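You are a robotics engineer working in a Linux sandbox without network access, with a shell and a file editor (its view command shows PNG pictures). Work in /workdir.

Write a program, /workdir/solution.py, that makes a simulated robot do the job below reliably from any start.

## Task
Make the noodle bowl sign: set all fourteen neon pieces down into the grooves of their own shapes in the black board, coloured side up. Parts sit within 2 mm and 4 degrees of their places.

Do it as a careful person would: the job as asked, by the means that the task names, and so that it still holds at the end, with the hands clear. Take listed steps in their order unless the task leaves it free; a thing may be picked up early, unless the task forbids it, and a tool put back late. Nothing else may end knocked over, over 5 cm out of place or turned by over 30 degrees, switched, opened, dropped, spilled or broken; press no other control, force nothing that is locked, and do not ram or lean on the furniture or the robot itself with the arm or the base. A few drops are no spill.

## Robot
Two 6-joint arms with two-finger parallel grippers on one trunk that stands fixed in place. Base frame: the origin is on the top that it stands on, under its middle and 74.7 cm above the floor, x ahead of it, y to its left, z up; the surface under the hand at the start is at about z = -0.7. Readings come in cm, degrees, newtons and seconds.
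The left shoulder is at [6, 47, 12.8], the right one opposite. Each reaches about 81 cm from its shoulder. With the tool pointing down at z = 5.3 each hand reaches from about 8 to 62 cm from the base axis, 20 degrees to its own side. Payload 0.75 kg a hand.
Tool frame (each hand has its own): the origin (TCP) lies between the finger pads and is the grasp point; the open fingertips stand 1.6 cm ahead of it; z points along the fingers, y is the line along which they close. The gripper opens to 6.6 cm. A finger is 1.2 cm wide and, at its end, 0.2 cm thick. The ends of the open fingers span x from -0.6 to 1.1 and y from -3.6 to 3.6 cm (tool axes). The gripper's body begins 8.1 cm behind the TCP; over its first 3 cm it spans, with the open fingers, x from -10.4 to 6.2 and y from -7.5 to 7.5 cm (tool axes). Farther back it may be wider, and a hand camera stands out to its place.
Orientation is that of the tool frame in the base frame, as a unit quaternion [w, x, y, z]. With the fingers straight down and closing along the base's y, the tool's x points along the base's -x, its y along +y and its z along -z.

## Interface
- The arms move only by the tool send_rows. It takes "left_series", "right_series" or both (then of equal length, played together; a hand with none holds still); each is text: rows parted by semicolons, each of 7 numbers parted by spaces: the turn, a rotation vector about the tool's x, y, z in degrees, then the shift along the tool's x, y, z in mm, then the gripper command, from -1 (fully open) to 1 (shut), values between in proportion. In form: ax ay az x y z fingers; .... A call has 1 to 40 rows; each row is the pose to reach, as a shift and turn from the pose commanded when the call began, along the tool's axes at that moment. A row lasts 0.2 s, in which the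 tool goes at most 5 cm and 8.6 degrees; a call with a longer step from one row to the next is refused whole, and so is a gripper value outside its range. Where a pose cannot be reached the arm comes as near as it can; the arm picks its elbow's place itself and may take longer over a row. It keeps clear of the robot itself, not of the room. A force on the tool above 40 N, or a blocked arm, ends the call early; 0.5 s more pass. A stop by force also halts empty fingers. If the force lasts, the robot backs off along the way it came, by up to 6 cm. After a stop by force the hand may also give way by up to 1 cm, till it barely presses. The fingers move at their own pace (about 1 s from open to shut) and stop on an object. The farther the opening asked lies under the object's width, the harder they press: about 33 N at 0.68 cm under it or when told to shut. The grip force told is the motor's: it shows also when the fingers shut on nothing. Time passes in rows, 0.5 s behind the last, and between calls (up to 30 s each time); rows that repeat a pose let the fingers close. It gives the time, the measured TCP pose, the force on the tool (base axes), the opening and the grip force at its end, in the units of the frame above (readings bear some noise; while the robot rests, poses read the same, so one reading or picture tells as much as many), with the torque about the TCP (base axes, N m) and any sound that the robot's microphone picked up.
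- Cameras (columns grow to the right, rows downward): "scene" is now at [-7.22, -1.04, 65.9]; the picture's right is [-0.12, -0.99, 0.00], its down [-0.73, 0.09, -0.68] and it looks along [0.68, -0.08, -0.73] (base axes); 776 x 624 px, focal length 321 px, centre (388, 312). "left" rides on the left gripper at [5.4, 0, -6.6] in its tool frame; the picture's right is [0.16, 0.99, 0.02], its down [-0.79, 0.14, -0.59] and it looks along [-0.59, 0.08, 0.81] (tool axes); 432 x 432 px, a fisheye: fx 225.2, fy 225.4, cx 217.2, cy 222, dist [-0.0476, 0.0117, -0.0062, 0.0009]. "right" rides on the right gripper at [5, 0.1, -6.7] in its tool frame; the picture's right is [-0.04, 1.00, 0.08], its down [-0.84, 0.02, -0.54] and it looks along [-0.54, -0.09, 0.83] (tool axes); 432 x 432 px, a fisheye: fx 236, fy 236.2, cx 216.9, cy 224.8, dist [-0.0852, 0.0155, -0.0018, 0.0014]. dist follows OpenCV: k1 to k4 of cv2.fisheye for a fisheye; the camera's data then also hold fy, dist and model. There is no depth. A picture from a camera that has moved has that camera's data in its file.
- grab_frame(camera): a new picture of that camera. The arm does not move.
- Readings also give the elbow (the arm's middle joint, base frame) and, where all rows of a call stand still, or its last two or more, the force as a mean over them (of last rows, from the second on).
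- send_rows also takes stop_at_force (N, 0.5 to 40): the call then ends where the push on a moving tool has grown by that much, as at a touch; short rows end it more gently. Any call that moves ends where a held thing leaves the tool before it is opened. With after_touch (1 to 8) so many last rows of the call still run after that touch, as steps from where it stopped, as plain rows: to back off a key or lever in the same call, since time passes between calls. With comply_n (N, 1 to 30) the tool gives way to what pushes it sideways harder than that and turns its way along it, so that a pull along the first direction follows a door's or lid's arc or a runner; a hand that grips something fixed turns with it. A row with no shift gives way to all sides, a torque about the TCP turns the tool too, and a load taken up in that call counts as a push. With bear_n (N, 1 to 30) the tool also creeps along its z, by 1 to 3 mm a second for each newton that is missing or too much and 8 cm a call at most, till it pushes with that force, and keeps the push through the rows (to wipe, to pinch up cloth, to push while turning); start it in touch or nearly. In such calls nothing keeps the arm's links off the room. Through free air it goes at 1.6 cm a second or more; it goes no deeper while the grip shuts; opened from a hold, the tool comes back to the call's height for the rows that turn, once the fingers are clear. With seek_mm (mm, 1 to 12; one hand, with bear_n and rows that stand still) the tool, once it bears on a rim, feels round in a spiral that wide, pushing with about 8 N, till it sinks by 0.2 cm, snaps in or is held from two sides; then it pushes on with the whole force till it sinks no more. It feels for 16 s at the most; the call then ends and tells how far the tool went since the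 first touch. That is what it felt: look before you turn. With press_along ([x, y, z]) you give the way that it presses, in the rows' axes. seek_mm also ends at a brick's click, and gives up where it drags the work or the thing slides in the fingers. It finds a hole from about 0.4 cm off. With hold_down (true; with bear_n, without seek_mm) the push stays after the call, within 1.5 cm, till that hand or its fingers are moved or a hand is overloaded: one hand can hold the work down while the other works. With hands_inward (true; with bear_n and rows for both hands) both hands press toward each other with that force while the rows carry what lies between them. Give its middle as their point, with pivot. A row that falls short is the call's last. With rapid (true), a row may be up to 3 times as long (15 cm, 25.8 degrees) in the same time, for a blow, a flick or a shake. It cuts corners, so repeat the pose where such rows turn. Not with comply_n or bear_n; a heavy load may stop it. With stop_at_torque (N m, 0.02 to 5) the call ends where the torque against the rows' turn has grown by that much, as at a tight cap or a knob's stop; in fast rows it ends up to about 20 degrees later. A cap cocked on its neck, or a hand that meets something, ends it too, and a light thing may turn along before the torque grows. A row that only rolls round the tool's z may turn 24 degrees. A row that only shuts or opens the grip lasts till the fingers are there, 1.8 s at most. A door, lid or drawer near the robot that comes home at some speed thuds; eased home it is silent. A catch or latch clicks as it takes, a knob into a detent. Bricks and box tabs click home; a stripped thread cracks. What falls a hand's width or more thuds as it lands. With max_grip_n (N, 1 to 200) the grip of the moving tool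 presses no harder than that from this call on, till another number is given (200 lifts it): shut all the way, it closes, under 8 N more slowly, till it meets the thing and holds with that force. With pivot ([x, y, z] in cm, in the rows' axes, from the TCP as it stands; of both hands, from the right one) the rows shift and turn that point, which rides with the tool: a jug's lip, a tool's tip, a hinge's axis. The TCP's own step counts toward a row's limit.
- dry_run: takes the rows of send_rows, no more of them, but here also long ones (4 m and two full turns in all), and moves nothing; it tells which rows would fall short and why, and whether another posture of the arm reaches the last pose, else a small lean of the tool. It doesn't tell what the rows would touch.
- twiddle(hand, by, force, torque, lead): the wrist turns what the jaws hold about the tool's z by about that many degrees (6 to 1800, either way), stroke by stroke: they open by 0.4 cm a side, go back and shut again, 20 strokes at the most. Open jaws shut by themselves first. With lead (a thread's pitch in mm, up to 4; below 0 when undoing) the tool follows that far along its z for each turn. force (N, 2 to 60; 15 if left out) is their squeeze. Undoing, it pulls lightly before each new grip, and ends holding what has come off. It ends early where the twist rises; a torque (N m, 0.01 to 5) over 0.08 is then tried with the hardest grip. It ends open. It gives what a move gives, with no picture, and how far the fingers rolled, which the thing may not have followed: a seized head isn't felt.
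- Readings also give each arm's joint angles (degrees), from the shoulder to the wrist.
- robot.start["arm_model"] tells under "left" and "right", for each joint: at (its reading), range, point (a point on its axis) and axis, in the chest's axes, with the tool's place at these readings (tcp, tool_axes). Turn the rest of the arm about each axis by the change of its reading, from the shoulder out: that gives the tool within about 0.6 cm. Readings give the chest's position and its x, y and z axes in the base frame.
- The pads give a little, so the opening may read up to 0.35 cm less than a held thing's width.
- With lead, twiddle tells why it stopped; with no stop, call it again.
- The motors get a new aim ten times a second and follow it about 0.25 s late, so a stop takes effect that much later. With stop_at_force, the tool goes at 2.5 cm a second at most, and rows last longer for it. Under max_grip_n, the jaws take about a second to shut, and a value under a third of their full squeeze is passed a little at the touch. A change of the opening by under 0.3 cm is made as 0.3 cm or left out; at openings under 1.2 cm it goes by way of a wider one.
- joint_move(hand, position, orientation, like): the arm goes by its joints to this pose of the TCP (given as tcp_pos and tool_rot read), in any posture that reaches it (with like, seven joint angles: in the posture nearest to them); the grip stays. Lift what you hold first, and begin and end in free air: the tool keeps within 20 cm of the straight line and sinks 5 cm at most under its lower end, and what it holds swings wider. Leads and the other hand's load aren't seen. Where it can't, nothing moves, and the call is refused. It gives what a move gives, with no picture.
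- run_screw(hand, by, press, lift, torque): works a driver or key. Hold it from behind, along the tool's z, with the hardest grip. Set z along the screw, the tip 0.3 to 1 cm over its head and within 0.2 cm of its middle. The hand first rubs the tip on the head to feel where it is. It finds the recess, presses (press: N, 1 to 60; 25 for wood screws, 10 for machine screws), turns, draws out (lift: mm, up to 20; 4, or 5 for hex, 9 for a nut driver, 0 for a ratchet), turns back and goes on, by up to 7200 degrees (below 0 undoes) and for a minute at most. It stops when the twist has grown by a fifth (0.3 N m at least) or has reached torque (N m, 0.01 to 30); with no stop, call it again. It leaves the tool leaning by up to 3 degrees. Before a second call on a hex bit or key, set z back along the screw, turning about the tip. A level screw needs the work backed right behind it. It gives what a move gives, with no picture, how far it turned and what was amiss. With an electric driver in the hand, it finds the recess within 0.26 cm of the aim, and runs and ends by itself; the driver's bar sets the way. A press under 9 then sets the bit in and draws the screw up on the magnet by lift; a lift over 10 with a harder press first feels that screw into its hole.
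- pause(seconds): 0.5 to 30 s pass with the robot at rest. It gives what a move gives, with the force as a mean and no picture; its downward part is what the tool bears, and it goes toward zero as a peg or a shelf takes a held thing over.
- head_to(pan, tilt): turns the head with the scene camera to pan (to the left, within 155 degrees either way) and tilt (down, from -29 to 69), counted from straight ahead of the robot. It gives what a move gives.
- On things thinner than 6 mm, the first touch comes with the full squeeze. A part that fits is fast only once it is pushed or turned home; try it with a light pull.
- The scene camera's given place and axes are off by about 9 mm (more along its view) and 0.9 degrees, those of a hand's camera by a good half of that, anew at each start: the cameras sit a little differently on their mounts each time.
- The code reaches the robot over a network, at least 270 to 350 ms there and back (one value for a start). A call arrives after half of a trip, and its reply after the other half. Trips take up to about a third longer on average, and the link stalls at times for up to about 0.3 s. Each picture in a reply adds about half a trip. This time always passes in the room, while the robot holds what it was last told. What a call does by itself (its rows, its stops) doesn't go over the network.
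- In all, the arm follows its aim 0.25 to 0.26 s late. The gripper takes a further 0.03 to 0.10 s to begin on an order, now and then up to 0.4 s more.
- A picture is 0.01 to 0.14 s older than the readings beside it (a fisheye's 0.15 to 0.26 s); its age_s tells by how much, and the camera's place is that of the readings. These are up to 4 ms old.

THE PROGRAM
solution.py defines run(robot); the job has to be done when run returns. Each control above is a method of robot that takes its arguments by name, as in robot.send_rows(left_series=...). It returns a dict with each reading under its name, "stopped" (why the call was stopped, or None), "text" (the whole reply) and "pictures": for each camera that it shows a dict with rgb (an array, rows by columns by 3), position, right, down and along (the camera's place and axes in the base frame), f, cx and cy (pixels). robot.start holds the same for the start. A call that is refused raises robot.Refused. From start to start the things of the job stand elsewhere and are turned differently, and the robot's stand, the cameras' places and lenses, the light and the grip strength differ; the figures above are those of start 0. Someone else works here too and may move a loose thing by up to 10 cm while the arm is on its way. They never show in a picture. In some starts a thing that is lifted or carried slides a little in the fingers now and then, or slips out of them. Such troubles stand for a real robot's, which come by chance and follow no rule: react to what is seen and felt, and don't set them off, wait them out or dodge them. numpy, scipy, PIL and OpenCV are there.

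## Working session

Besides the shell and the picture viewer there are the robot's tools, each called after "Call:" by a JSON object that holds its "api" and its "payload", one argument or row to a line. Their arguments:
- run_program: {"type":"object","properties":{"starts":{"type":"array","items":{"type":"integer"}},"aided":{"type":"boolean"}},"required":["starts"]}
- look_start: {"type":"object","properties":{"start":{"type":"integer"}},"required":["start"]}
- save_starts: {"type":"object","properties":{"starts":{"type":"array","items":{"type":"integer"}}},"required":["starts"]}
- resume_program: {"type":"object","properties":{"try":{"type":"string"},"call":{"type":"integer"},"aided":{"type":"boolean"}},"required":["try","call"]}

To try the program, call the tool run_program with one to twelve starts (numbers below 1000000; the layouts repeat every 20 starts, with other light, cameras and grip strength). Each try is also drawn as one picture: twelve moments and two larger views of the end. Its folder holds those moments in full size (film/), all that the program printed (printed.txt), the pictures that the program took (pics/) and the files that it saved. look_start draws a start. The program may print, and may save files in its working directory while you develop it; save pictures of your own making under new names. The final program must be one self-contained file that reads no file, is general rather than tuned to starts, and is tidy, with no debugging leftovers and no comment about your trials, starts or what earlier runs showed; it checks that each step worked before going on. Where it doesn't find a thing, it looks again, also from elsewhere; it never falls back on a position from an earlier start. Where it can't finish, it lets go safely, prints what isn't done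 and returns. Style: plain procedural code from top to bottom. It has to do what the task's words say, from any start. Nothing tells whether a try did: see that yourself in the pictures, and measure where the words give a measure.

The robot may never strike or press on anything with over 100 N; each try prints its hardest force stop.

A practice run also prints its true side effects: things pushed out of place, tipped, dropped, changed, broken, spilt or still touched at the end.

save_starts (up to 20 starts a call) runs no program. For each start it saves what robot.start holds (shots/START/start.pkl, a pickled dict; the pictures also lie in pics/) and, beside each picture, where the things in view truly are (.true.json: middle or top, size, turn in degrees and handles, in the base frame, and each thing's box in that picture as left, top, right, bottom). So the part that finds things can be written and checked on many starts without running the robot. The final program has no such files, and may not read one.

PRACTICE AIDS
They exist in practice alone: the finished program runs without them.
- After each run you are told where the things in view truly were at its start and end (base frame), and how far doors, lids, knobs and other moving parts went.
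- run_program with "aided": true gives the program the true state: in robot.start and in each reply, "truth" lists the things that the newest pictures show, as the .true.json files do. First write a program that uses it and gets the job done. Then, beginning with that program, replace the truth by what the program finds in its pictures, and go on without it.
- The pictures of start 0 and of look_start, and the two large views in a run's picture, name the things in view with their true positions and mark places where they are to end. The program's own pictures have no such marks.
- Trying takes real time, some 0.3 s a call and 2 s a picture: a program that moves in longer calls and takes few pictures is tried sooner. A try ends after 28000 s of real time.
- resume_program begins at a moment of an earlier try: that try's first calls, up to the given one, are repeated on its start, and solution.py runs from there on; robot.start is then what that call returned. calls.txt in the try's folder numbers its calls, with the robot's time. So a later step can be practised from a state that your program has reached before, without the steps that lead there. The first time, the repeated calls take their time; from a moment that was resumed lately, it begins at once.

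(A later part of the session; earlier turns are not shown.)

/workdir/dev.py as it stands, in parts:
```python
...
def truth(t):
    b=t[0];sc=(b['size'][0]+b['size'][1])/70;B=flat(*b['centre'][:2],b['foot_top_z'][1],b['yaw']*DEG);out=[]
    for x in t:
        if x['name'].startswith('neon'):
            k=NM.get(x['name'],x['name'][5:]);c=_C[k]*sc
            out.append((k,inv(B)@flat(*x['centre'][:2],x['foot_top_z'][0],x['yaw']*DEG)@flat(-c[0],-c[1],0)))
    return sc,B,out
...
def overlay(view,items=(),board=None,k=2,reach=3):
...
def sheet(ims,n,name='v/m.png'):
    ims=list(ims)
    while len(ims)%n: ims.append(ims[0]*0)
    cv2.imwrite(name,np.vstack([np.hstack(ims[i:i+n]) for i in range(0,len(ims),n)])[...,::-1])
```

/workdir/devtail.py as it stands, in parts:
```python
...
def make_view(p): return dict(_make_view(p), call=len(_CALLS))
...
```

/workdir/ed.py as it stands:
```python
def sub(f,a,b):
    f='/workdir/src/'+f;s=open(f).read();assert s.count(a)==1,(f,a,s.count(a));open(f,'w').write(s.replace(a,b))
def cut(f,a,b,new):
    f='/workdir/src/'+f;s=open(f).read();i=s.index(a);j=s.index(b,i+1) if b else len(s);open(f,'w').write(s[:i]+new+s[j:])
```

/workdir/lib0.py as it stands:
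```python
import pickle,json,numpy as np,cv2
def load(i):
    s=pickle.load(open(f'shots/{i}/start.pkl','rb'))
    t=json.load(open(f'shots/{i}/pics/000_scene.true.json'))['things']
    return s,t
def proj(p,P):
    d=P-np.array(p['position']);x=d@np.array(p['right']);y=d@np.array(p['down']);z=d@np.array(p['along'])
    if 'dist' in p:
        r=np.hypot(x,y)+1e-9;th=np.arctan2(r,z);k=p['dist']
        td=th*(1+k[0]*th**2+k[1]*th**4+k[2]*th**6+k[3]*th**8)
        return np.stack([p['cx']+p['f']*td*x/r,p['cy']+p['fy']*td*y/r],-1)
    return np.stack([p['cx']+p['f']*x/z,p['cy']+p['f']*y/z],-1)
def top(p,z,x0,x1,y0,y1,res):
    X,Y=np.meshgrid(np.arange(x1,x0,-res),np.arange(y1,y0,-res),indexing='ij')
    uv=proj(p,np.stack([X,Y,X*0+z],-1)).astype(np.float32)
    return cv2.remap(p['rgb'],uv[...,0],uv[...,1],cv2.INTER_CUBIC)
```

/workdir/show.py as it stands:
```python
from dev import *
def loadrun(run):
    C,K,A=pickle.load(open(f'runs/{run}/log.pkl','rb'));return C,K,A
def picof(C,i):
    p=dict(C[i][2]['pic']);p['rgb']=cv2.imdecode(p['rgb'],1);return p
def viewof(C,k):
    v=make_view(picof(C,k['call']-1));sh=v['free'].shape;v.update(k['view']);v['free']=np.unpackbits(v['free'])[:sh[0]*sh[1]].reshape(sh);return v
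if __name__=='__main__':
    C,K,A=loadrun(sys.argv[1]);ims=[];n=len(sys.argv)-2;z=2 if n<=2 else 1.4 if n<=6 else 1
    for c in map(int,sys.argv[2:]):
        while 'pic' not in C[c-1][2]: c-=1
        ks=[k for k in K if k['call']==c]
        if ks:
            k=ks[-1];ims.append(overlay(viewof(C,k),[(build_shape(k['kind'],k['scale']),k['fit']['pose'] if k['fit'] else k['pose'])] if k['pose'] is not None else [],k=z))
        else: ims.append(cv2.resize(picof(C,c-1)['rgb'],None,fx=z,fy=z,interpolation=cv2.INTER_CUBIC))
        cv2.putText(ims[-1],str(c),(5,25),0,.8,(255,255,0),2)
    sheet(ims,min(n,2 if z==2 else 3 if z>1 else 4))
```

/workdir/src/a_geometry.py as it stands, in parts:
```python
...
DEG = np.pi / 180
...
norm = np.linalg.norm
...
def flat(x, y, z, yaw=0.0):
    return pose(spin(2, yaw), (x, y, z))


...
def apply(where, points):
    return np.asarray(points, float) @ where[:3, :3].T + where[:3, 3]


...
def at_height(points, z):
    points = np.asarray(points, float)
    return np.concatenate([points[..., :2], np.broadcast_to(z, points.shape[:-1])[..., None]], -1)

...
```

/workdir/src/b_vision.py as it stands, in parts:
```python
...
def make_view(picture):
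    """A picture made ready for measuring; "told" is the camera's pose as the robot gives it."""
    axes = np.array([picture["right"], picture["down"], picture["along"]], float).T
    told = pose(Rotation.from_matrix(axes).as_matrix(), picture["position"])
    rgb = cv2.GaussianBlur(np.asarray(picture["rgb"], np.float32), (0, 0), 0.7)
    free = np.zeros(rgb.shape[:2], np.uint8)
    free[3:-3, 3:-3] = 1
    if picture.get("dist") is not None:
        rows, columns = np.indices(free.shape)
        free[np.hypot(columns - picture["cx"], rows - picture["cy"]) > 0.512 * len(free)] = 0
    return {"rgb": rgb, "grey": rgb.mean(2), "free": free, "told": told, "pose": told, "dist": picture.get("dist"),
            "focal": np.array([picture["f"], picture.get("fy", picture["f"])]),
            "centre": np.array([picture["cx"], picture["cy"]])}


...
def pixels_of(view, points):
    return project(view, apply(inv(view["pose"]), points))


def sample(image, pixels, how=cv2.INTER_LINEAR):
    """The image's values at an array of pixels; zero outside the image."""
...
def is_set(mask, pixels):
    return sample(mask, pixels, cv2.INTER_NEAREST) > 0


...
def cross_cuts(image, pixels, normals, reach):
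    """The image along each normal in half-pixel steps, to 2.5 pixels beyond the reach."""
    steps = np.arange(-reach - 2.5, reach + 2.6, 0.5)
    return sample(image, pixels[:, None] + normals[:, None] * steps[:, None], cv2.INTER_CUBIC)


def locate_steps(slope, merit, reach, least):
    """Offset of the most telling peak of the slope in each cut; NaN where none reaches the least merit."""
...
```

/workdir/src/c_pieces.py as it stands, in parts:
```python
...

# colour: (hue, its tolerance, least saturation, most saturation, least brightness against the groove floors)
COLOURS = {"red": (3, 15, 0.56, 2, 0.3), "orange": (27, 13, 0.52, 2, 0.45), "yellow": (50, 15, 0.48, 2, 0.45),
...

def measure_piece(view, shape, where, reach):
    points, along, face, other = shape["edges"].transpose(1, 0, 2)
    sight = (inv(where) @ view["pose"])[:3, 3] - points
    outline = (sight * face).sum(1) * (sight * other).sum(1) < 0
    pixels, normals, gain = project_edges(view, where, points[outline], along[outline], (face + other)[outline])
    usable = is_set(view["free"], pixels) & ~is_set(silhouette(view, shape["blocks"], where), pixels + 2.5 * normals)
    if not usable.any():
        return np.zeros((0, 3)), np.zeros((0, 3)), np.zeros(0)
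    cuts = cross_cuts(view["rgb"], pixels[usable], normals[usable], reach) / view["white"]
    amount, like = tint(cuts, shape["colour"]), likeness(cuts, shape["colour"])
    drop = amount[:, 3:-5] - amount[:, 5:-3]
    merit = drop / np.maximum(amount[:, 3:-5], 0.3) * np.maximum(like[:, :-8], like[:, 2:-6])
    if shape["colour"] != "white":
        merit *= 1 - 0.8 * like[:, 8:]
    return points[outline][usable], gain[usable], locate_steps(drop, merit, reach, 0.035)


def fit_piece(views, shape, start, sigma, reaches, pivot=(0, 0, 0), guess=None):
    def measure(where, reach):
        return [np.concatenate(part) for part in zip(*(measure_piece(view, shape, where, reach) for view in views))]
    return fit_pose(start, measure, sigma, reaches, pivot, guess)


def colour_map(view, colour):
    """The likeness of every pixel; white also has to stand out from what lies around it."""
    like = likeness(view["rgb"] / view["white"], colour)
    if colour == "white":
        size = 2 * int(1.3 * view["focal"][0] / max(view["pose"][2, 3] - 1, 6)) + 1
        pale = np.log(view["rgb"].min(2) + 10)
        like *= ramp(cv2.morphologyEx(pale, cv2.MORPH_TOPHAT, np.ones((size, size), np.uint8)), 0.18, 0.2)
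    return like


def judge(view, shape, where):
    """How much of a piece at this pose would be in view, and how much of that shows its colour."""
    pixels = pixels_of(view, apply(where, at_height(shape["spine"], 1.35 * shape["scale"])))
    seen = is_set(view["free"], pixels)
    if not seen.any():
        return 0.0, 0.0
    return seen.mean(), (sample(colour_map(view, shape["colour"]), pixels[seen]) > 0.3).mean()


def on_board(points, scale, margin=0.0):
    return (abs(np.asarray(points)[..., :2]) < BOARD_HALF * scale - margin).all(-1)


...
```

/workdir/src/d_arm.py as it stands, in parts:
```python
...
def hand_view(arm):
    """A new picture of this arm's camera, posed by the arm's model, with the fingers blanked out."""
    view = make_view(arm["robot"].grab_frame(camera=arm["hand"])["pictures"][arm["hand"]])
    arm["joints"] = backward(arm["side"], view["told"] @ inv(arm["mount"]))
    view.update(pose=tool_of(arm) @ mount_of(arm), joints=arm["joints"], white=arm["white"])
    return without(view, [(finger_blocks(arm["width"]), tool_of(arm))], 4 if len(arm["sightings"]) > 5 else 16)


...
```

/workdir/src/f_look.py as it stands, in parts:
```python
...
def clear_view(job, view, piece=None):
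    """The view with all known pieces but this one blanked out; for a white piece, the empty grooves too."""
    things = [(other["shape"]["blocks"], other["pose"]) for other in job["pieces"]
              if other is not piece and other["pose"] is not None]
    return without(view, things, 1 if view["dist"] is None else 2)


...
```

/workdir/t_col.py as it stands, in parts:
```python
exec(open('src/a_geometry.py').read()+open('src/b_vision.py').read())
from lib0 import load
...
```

View /workdir/v/m.png

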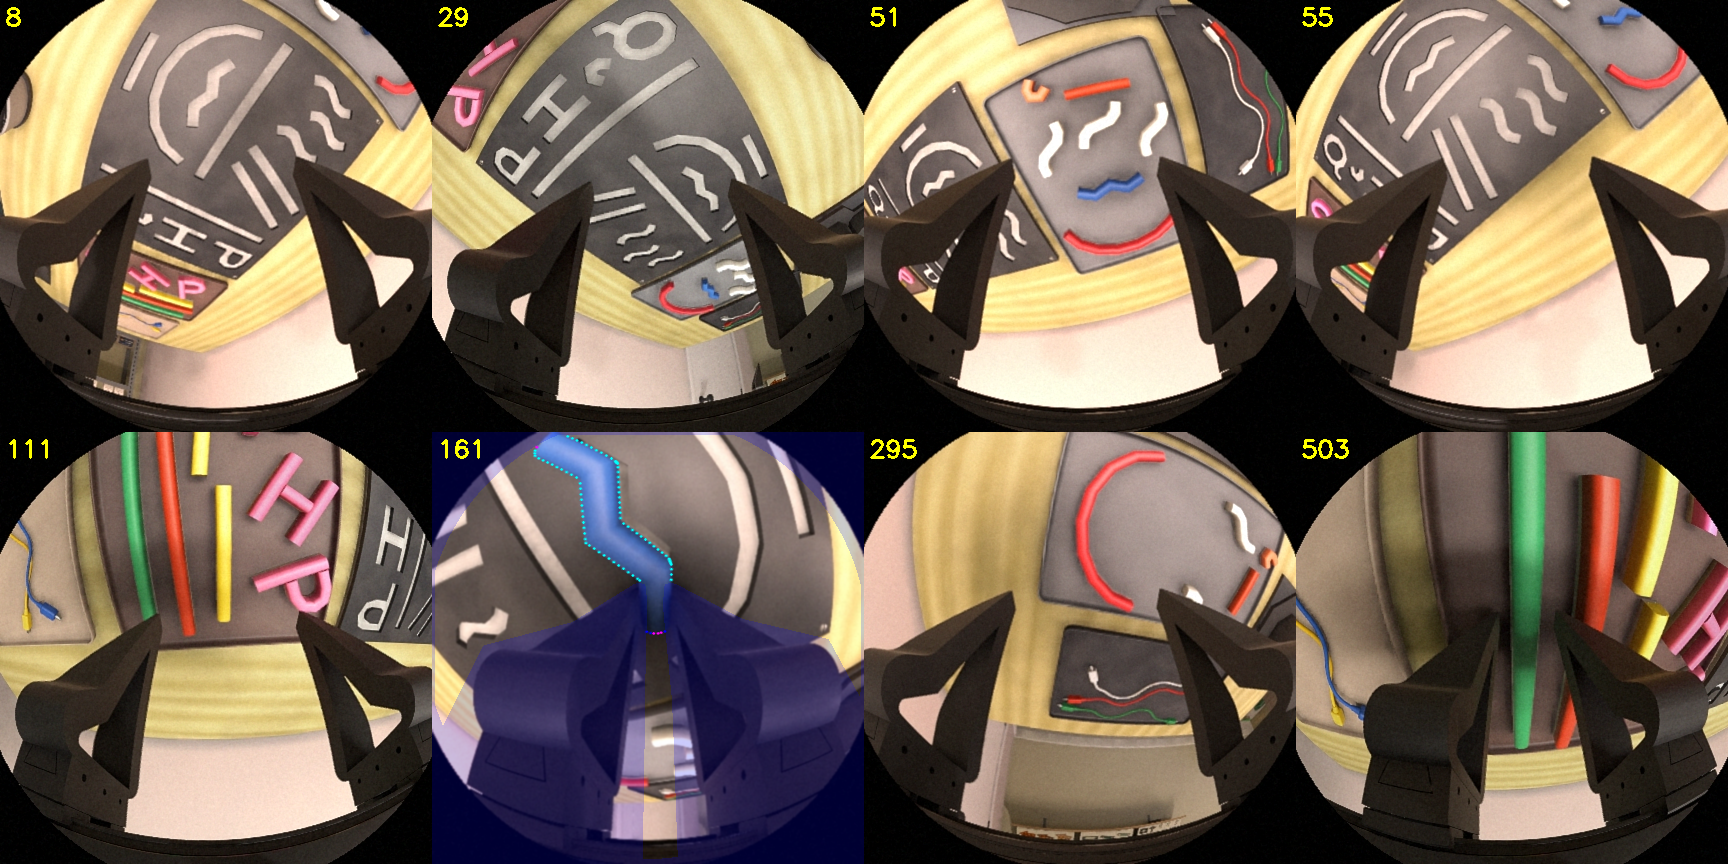

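```bash
cd /workdir && cat > mkset.py <<'EOF'
"""Hand views of aided runs, posed by the final arm models, with the true piece poses."""
from show import *
class R:
    def grab_frame(s,camera): return {'pictures':{camera:s.p}}
for d in sum((glob.glob(f'runs/{a}*') for a in sys.argv[1:]),[]):
    run=d[5:];C,K,A=loadrun(run);st=int(run.split('start')[1]);b0=[t for t in C[0][2]['truth'] if 'board' in t['name']][0]
    rb=R();arms={a['hand']:dict(a,robot=rb) for a in A};out=[];sc=K[0]['scale'];op={'left':6.6,'right':6.6}
    for i,(n,kw,r) in enumerate(C):
        for h in arms:
            if h+'_gripper_width' in r: arms[h]['width']=r[h+'_gripper_width']
            if h+'_series' in kw: op[h]=3.3*(1-float(kw[h+'_series'].split()[-1]))
        if 'pic' in r and kw['camera']!='scene' and i>47 and (st!=5 or i<330 or i%5==0):
            h=kw['camera'];rb.p=picof(C,i);v=hand_view(arms[h]);tt=[t for t in r['truth'] if t['name'].startswith('neon')]
            P=[(k,T,t['tilt']) for (k,T),t in zip(truth([b0]+tt)[2],tt)]
            out.append(dict(run=run,call=i+1,hand=h,pic=r['pic'],pose=v['pose'],white=v['white'],free=np.packbits(v['free']),P=P,scale=sc,opening=op[h]))
    pickle.dump(out,open(f'/workdir/sets/{run}.pkl','wb'))
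EOF
mkdir -p sets; python3 mkset.py 007 008; cat >> dev.py <<'EOF'
def setview(e):
    v=make_view(dict(e['pic'],rgb=cv2.imdecode(e['pic']['rgb'],1)));v.update(pose=e['pose'],white=e['white'],free=np.unpackbits(e['free']).reshape(432,432));return v
import functools
shape_of=functools.lru_cache(None)(build_shape)
EOF
cat > an_col.py <<'EOF'
from dev import *
D={}
for f in sorted(glob.glob('sets/*.pkl')):
    for e in pickle.load(open(f,'rb')):
        v=setview(e);im=cv2.cvtColor(v['rgb']/v['white'],cv2.COLOR_RGB2HSV);c=v['pose'][:3,3]
        for k,T,tilt in e['P']:
            sh=shape_of(k,e['scale']);p=apply(T,at_height(sh['spine'],1.35));p=p[norm((p-c)[:,:2],axis=1)<1.1*c[2]];px=pixels_of(v,p);px=px[is_set(v['free'],px)]
            if len(px)>12 and tilt<3:
                x=sample(im,px,0);x[:,0]=(x[:,0]+90)%360-90;D.setdefault(sh['colour'],[]).append(np.percentile(x,[15,85],axis=0))
for k,v in D.items():
    v=np.array(v);print(k,len(v),*[(np.percentile(v[:,0,j],[.2,2,50]),np.percentile(v[:,1,j],[50,98,99.8])) for j in range(3)])
EOF
python3 an_col.py | sed 's/array//g'
```

```text
red 815 (([-9.19, -7.77,  6.94]), ([ 8.64, 14.91, 17.16])) (([0.39, 0.48, 0.64]), ([0.74, 0.96, 0.99])) (([0.24, 0.33, 1.01]), ([1.18, 1.6 , 1.69]))
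blue 313 (([211.95, 214.37, 219.04]), ([220.2 , 226.72, 227.43])) (([0.46, 0.49, 0.58]), ([0.64, 0.79, 0.82])) (([0.25, 0.33, 0.99]), ([1.19, 1.79, 1.88]))
white 915 (([-80.07, -71.97,  34.14]), ([ 47.98, 256.6 , 264.32])) (([0.  , 0.01, 0.04]), ([0.07, 0.17, 0.22])) (([0.35, 0.45, 1.27]), ([1.33, 1.74, 1.83]))
orange 297 (([-0.9 , 14.13, 23.11]), ([25.83, 67.26, 83.89])) (([0.13, 0.2 , 0.62]), ([0.71, 0.92, 0.95])) (([0.38, 0.51, 1.14]), ([1.22, 1.6 , 1.68]))
yellow 531 (([-14.96,  41.18,  49.8 ]), ([52.21, 68.45, 69.99])) (([0.33, 0.36, 0.63]), ([0.71, 0.99, 1.  ])) (([0.33, 0.42, 1.15]), ([1.26, 1.59, 1.68]))
green 323 (([ 67.31, 120.5 , 139.14]), ([142.02, 147.41, 148.53])) (([0.37, 0.39, 0.49]), ([0.57, 0.67, 0.7 ])) (([0.27, 0.3 , 0.83]), ([0.99, 1.26, 1.34]))
pink 817 (([-86.84, -79.27, -30.8 ]), ([-25.46,  -7.83,  94.88])) (([0.21, 0.23, 0.41]), ([0.48, 0.63, 0.67])) (([0.3 , 0.35, 1.16]), ([1.27, 1.74, 1.85]))
```

```bash
cd /workdir && python3 - <<'EOF'
from ed import *
cut('c_pieces.py','# colour: (hue','def measure_piece','''# colour: (hue, its tolerance, least saturation)
COLOURS = {"red": (4, 19, 0.32), "orange": (25, 18, 0.32), "yellow": (55, 22, 0.28),
           "green": (135, 45, 0.2), "blue": (220, 30, 0.28), "pink": (-47, 46, 0.15)}


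def ramp(values, middle, width):
    return np.clip((values - middle) / width + 0.5, 0, 1)


def likeness(balanced, colour):
    """How well white-balanced pixels could be of this colour in some light, from 0 to 1."""
    hue, saturation, value = cv2.split(cv2.cvtColor(np.maximum(balanced, 1e-3), cv2.COLOR_RGB2HSV))
    if colour == "white":
        return ramp(saturation, 0.25, -0.1) * ramp(value, 0.4, 0.2)
    middle, tolerance, palest = COLOURS[colour]
    return (ramp(abs((hue - middle + 180) % 360 - 180), tolerance, -8) * ramp(saturation, palest, 0.12)
            * ramp(value, 0.18, 0.1))


def purity(balanced, colour):
    """What sets a piece off from its surroundings, whatever the light: its depth of colour, or its whiteness."""
    if colour == "white":
        return 0.5 * np.log(np.maximum(balanced.min(-1), 0) + 0.1)
    tint = balanced @ np.cos((COLOURS[colour][0] - np.array([0, 120, 240], np.float32)) * DEG)
    return tint / (balanced.max(-1) + 0.2)


''')
cut('c_pieces.py','    amount, like = tint','\n\n\ndef fit_piece','''    pure, like = purity(cuts, shape["colour"]), likeness(cuts, shape["colour"])
    change = cuts[:, 3:-5] - cuts[:, 5:-3]
    if shape["colour"] == "white":
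        slope = change[..., 2]
    else:
        slope, pure = change.std(2), pure * (0.6 + 0.4 * like)
    merit = (pure[:, 2:-6] - pure[:, 6:-2]) * np.maximum(like[:, :-8], like[:, 2:-6])
    return points[outline][usable], gain[usable], locate_steps(slope, merit, reach, 0.025)''')
cut('c_pieces.py','def colour_map','def judge','''def colour_map(view, colour):
    """For every pixel, how much it looks like a narrow thing of this colour."""
    if colour not in view["maps"]:
        balanced = view["rgb"] / view["white"]
        size = 2 * int(1.3 * view["focal"][0] / max(view["pose"][2, 3] - 1, 6)) + 1
        ridges = cv2.morphologyEx(purity(balanced, colour), cv2.MORPH_TOPHAT, np.ones((size, size), np.uint8))
        view["maps"][colour] = likeness(balanced, colour) * ramp(ridges, 0.14, 0.18)
    return view["maps"][colour]


''')
sub('b_vision.py','"centre": np.array([picture["cx"], picture["cy"]])}','"centre": np.array([picture["cx"], picture["cy"]]), "maps": {}}')
EOF
cat > t_conf.py <<'EOF'
from dev import *
cv2.setNumThreads(1)
def one(f):
    rng=np.random.default_rng(0);out=[]
    for e in pickle.load(open(f,'rb')):
        if e['opening']<1: continue
        v=setview(e);c=v['pose'][:3,3]
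        job={'pieces':[dict(shape=shape_of(k,e['scale']),pose=T,tilt=t) for k,T,t in e['P']]}
        for p in job['pieces']:
            T=p['pose'];sh=p['shape']
            if p['tilt']>2 or norm((T[:3,3]-c)[:2])>1.1*c[2] or on_board(T[:3,3],e['scale']) and T[2,3]<-.3: continue
            cv=clear_view(job,v,p)
            if judge(cv,sh,T)[0]<.6: continue
            T0=T@flat(*rng.normal(0,.15,2),rng.normal(0,.1),rng.normal(0,.1)/sh['radius'])
            fit=fit_piece([cv],sh,T0,(0.6,0.6,0.25,2*DEG,2*DEG,8*DEG),(10,8,6,4,3,2,2));seen,fill=judge(cv,sh,fit['pose'])
            out.append((sh['colour'],fit['share'],fill,norm((apply(fit['pose'],sh['spine'])-apply(T,sh['spine']))[:,:2],axis=1).max(),fit['pose'][2,3]-T[2,3],e['run'],e['call'],sh['kind'],round(c[2])))
    return out
from multiprocessing import Pool
with Pool(2) as p: R=sum(p.map(one,sorted(glob.glob('sets/*.pkl'))),[])
for col in sorted({r[0] for r in R}):
    X=[r for r in R if r[0]==col];a=np.array([r[1:5] for r in X])
    print(col,len(a),'share',np.percentile(a[:,0],[0,1,5,50]),'fill',np.percentile(a[:,1],[0,1,5,50]),'err',np.percentile(a[:,2],[50,95,100]),'z',np.percentile(a[:,3],[1,50,99]))
    print('    ',[r[5:] for r in sorted(X,key=lambda r:min(r[1]+.2,r[2]))[:3]])
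EOF
python3 t_conf.py
```

```text
blue 76 share [0.66 0.7  0.73 0.91] fill [1. 1. 1. 1.] err [0.23 0.66 0.76] z [-0.2  -0.03  0.18]
     [('008_start9', 88, 'zigzag', 23), ('007_start0', 93, 'zigzag', 24), ('008_start13', 117, 'zigzag', 22)]
green 78 share [0.8  0.86 0.89 0.99] fill [1. 1. 1. 1.] err [0.45 0.57 0.6 ] z [-0.4  -0.15  0.08]
     [('007_start0', 56, 'long bar', 27), ('007_start0', 58, 'long bar', 27), ('007_start0', 253, 'long bar', 26)]
orange 90 share [0.65 0.69 0.75 0.92] fill [0. 0. 0. 1.] err [0.2  0.4  0.47] z [-0.19  0.05  0.22]
     [('008_start5', 51, 'accent hook', 28), ('008_start5', 94, 'accent hook', 28), ('008_start5', 238, 'accent hook', 17)]
pink 393 share [0.47 0.71 0.79 0.91] fill [0.   0.1  0.56 1.  ] err [0.17 0.34 0.6 ] z [-0.18  0.11  0.28]
     [('008_start5', 776, 'letter O', 28), ('008_start5', 896, 'letter O', 28), ('008_start5', 233, 'letter O', 28)]
red 291 share [0.22 0.7  0.89 0.99] fill [0.73 0.98 1.   1.  ] err [0.3  0.58 0.94] z [-0.29 -0.01  0.33]
     [('008_start5', 446, 'foot bar', 11), ('008_start2', 455, 'rim bar', 10), ('008_start19', 103, 'bowl arc', 10)]
white 320 share [0.37 0.4  0.45 0.69] fill [0.58 0.72 1.   1.  ] err [0.32 0.79 1.08] z [-0.29 -0.    0.24]
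     [('008_start5', 220, 'steam wave', 28), ('008_start13', 117, 'steam wave', 22), ('008_start19', 124, 'steam wave', 17)]
yellow 286 share [0.49 0.58 0.68 1.  ] fill [0.28 0.98 1.   1.  ] err [0.2  0.42 0.55] z [-0.25  0.02  0.24]
     [('008_start5', 776, 'chopstick', 28), ('008_start5', 811, 'chopstick', 22), ('008_start6', 233, 'chopstick', 26)]
```

```bash
cd /workdir && python3 - <<'EOF'
from ed import *
sub('c_pieces.py','def likeness(','''def balance(rgb, white):
    """Pixels freed of the camera's colour cast, so that the groove floors read 1 and burnt-out spots stay white."""
    return np.stack([np.interp(rgb[..., k], (0, min(white[k], 245), 255), (0, 1, 280 / white.min()))
                     for k in range(3)], -1).astype(np.float32)


def likeness(''')
sub('c_pieces.py','cuts = cross_cuts(view["rgb"], pixels[usable], normals[usable], reach) / view["white"]','cuts = balance(cross_cuts(view["rgb"], pixels[usable], normals[usable], reach), view["white"])')
sub('c_pieces.py','balanced = view["rgb"] / view["white"]','balanced = balance(view["rgb"], view["white"])')
EOF
python3 t_conf.py; python3 - <<'EOF'
from dev import *
S={e['call']:e for e in pickle.load(open('sets/008_start5.pkl','rb'))};ims=[]
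for c,kind in((51,'accent hook'),(238,'accent hook'),(776,'letter O'),(776,'chopstick'),(220,'steam wave'),(446,'foot bar')):
    e=S[c];v=setview(e)
    for k,T,_ in e['P']:
        if k==kind:
            sh=shape_of(k,e['scale']);px=pixels_of(v,apply(T,at_height(sh['spine'],1.35)));x=np.median(sample(v['rgb'],px),0)
            print(c,k,x,cv2.cvtColor(balance(x[None,None],v['white']),cv2.COLOR_RGB2HSV))
    ims.append(overlay(v,[(shape_of(k,e['scale']),T) for k,T,_ in e['P'] if k==kind and c==446],k=1.2))
sheet(ims[:3]+ims[4:],3)
EOF
```

```text
blue 76 share [0.6  0.62 0.71 0.9 ] fill [1. 1. 1. 1.] err [0.24 0.68 0.73] z [-0.23 -0.04  0.18]
     [('008_start9', 88, 'zigzag', 23), ('008_start2', 285, 'zigzag', 25), ('008_start19', 53, 'zigzag', 28)]
green 78 share [0.8  0.85 0.88 0.99] fill [1. 1. 1. 1.] err [0.45 0.56 0.58] z [-0.4  -0.15  0.08]
     [('007_start0', 56, 'long bar', 27), ('007_start0', 58, 'long bar', 27), ('007_start0', 253, 'long bar', 26)]
orange 90 share [0.62 0.69 0.72 0.88] fill [1. 1. 1. 1.] err [0.22 0.41 0.48] z [-0.24  0.01  0.22]
     [('007_start0', 53, 'accent hook', 28), ('008_start9', 51, 'accent hook', 28), ('008_start13', 51, 'accent hook', 27)]
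pink 393 share [0.5  0.66 0.7  0.85] fill [0.93 1.   1.   1.  ] err [0.18 0.38 0.56] z [-0.35 -0.06  0.26]
     [('008_start3', 118, 'letter O', 11), ('007_start1', 286, 'letter O', 27), ('008_start7', 56, 'letter H', 28)]
red 291 share [0.22 0.49 0.77 0.98] fill [0.73 1.   1.   1.  ] err [0.29 0.57 0.86] z [-0.3  -0.02  0.3 ]
     [('008_start5', 446, 'foot bar', 11), ('008_start2', 455, 'rim bar', 10), ('008_start5', 776, 'rim bar', 28)]
white 320 share [0.28 0.39 0.43 0.65] fill [0.6  0.91 1.   1.  ] err [0.3  0.73 1.07] z [-0.34 -0.03  0.23]
     [('008_start13', 117, 'steam wave', 22), ('008_start3', 189, 'steam wave', 22), ('008_start6', 53, 'steam wave', 27)]
yellow 286 share [0.4  0.5  0.58 0.93] fill [1. 1. 1. 1.] err [0.2  0.43 0.6 ] z [-0.36 -0.09  0.15]
     [('008_start6', 233, 'chopstick', 26), ('008_start9', 317, 'chopstick', 25), ('008_start6', 276, 'chopstick', 11)]
51 accent hook [254.98 210.84 160.15] [[[17.94  0.43  1.42]]]
238 accent hook [254.92 222.44 172.19] [[[25.    0.38  1.42]]]
776 letter O [253.33 186.39 234.91] [[[314.37   0.37   1.47]]]
776 chopstick [254.22 250.94 132.13] [[[57.86  0.53  1.48]]]
776 chopstick [254.39 251.89 143.52] [[[58.23  0.49  1.48]]]
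220 steam wave [254.19 253.99 253.96] [[[191.23   0.01   1.41]]]
220 steam wave [254.55 254.35 254.18] [[[185.48   0.     1.41]]]
220 steam wave [254.56 254.   252.77] [[[70.11  0.    1.41]]]
446 foot bar [192.37  60.75  32.18] [[[11.45  0.8   0.81]]]
```

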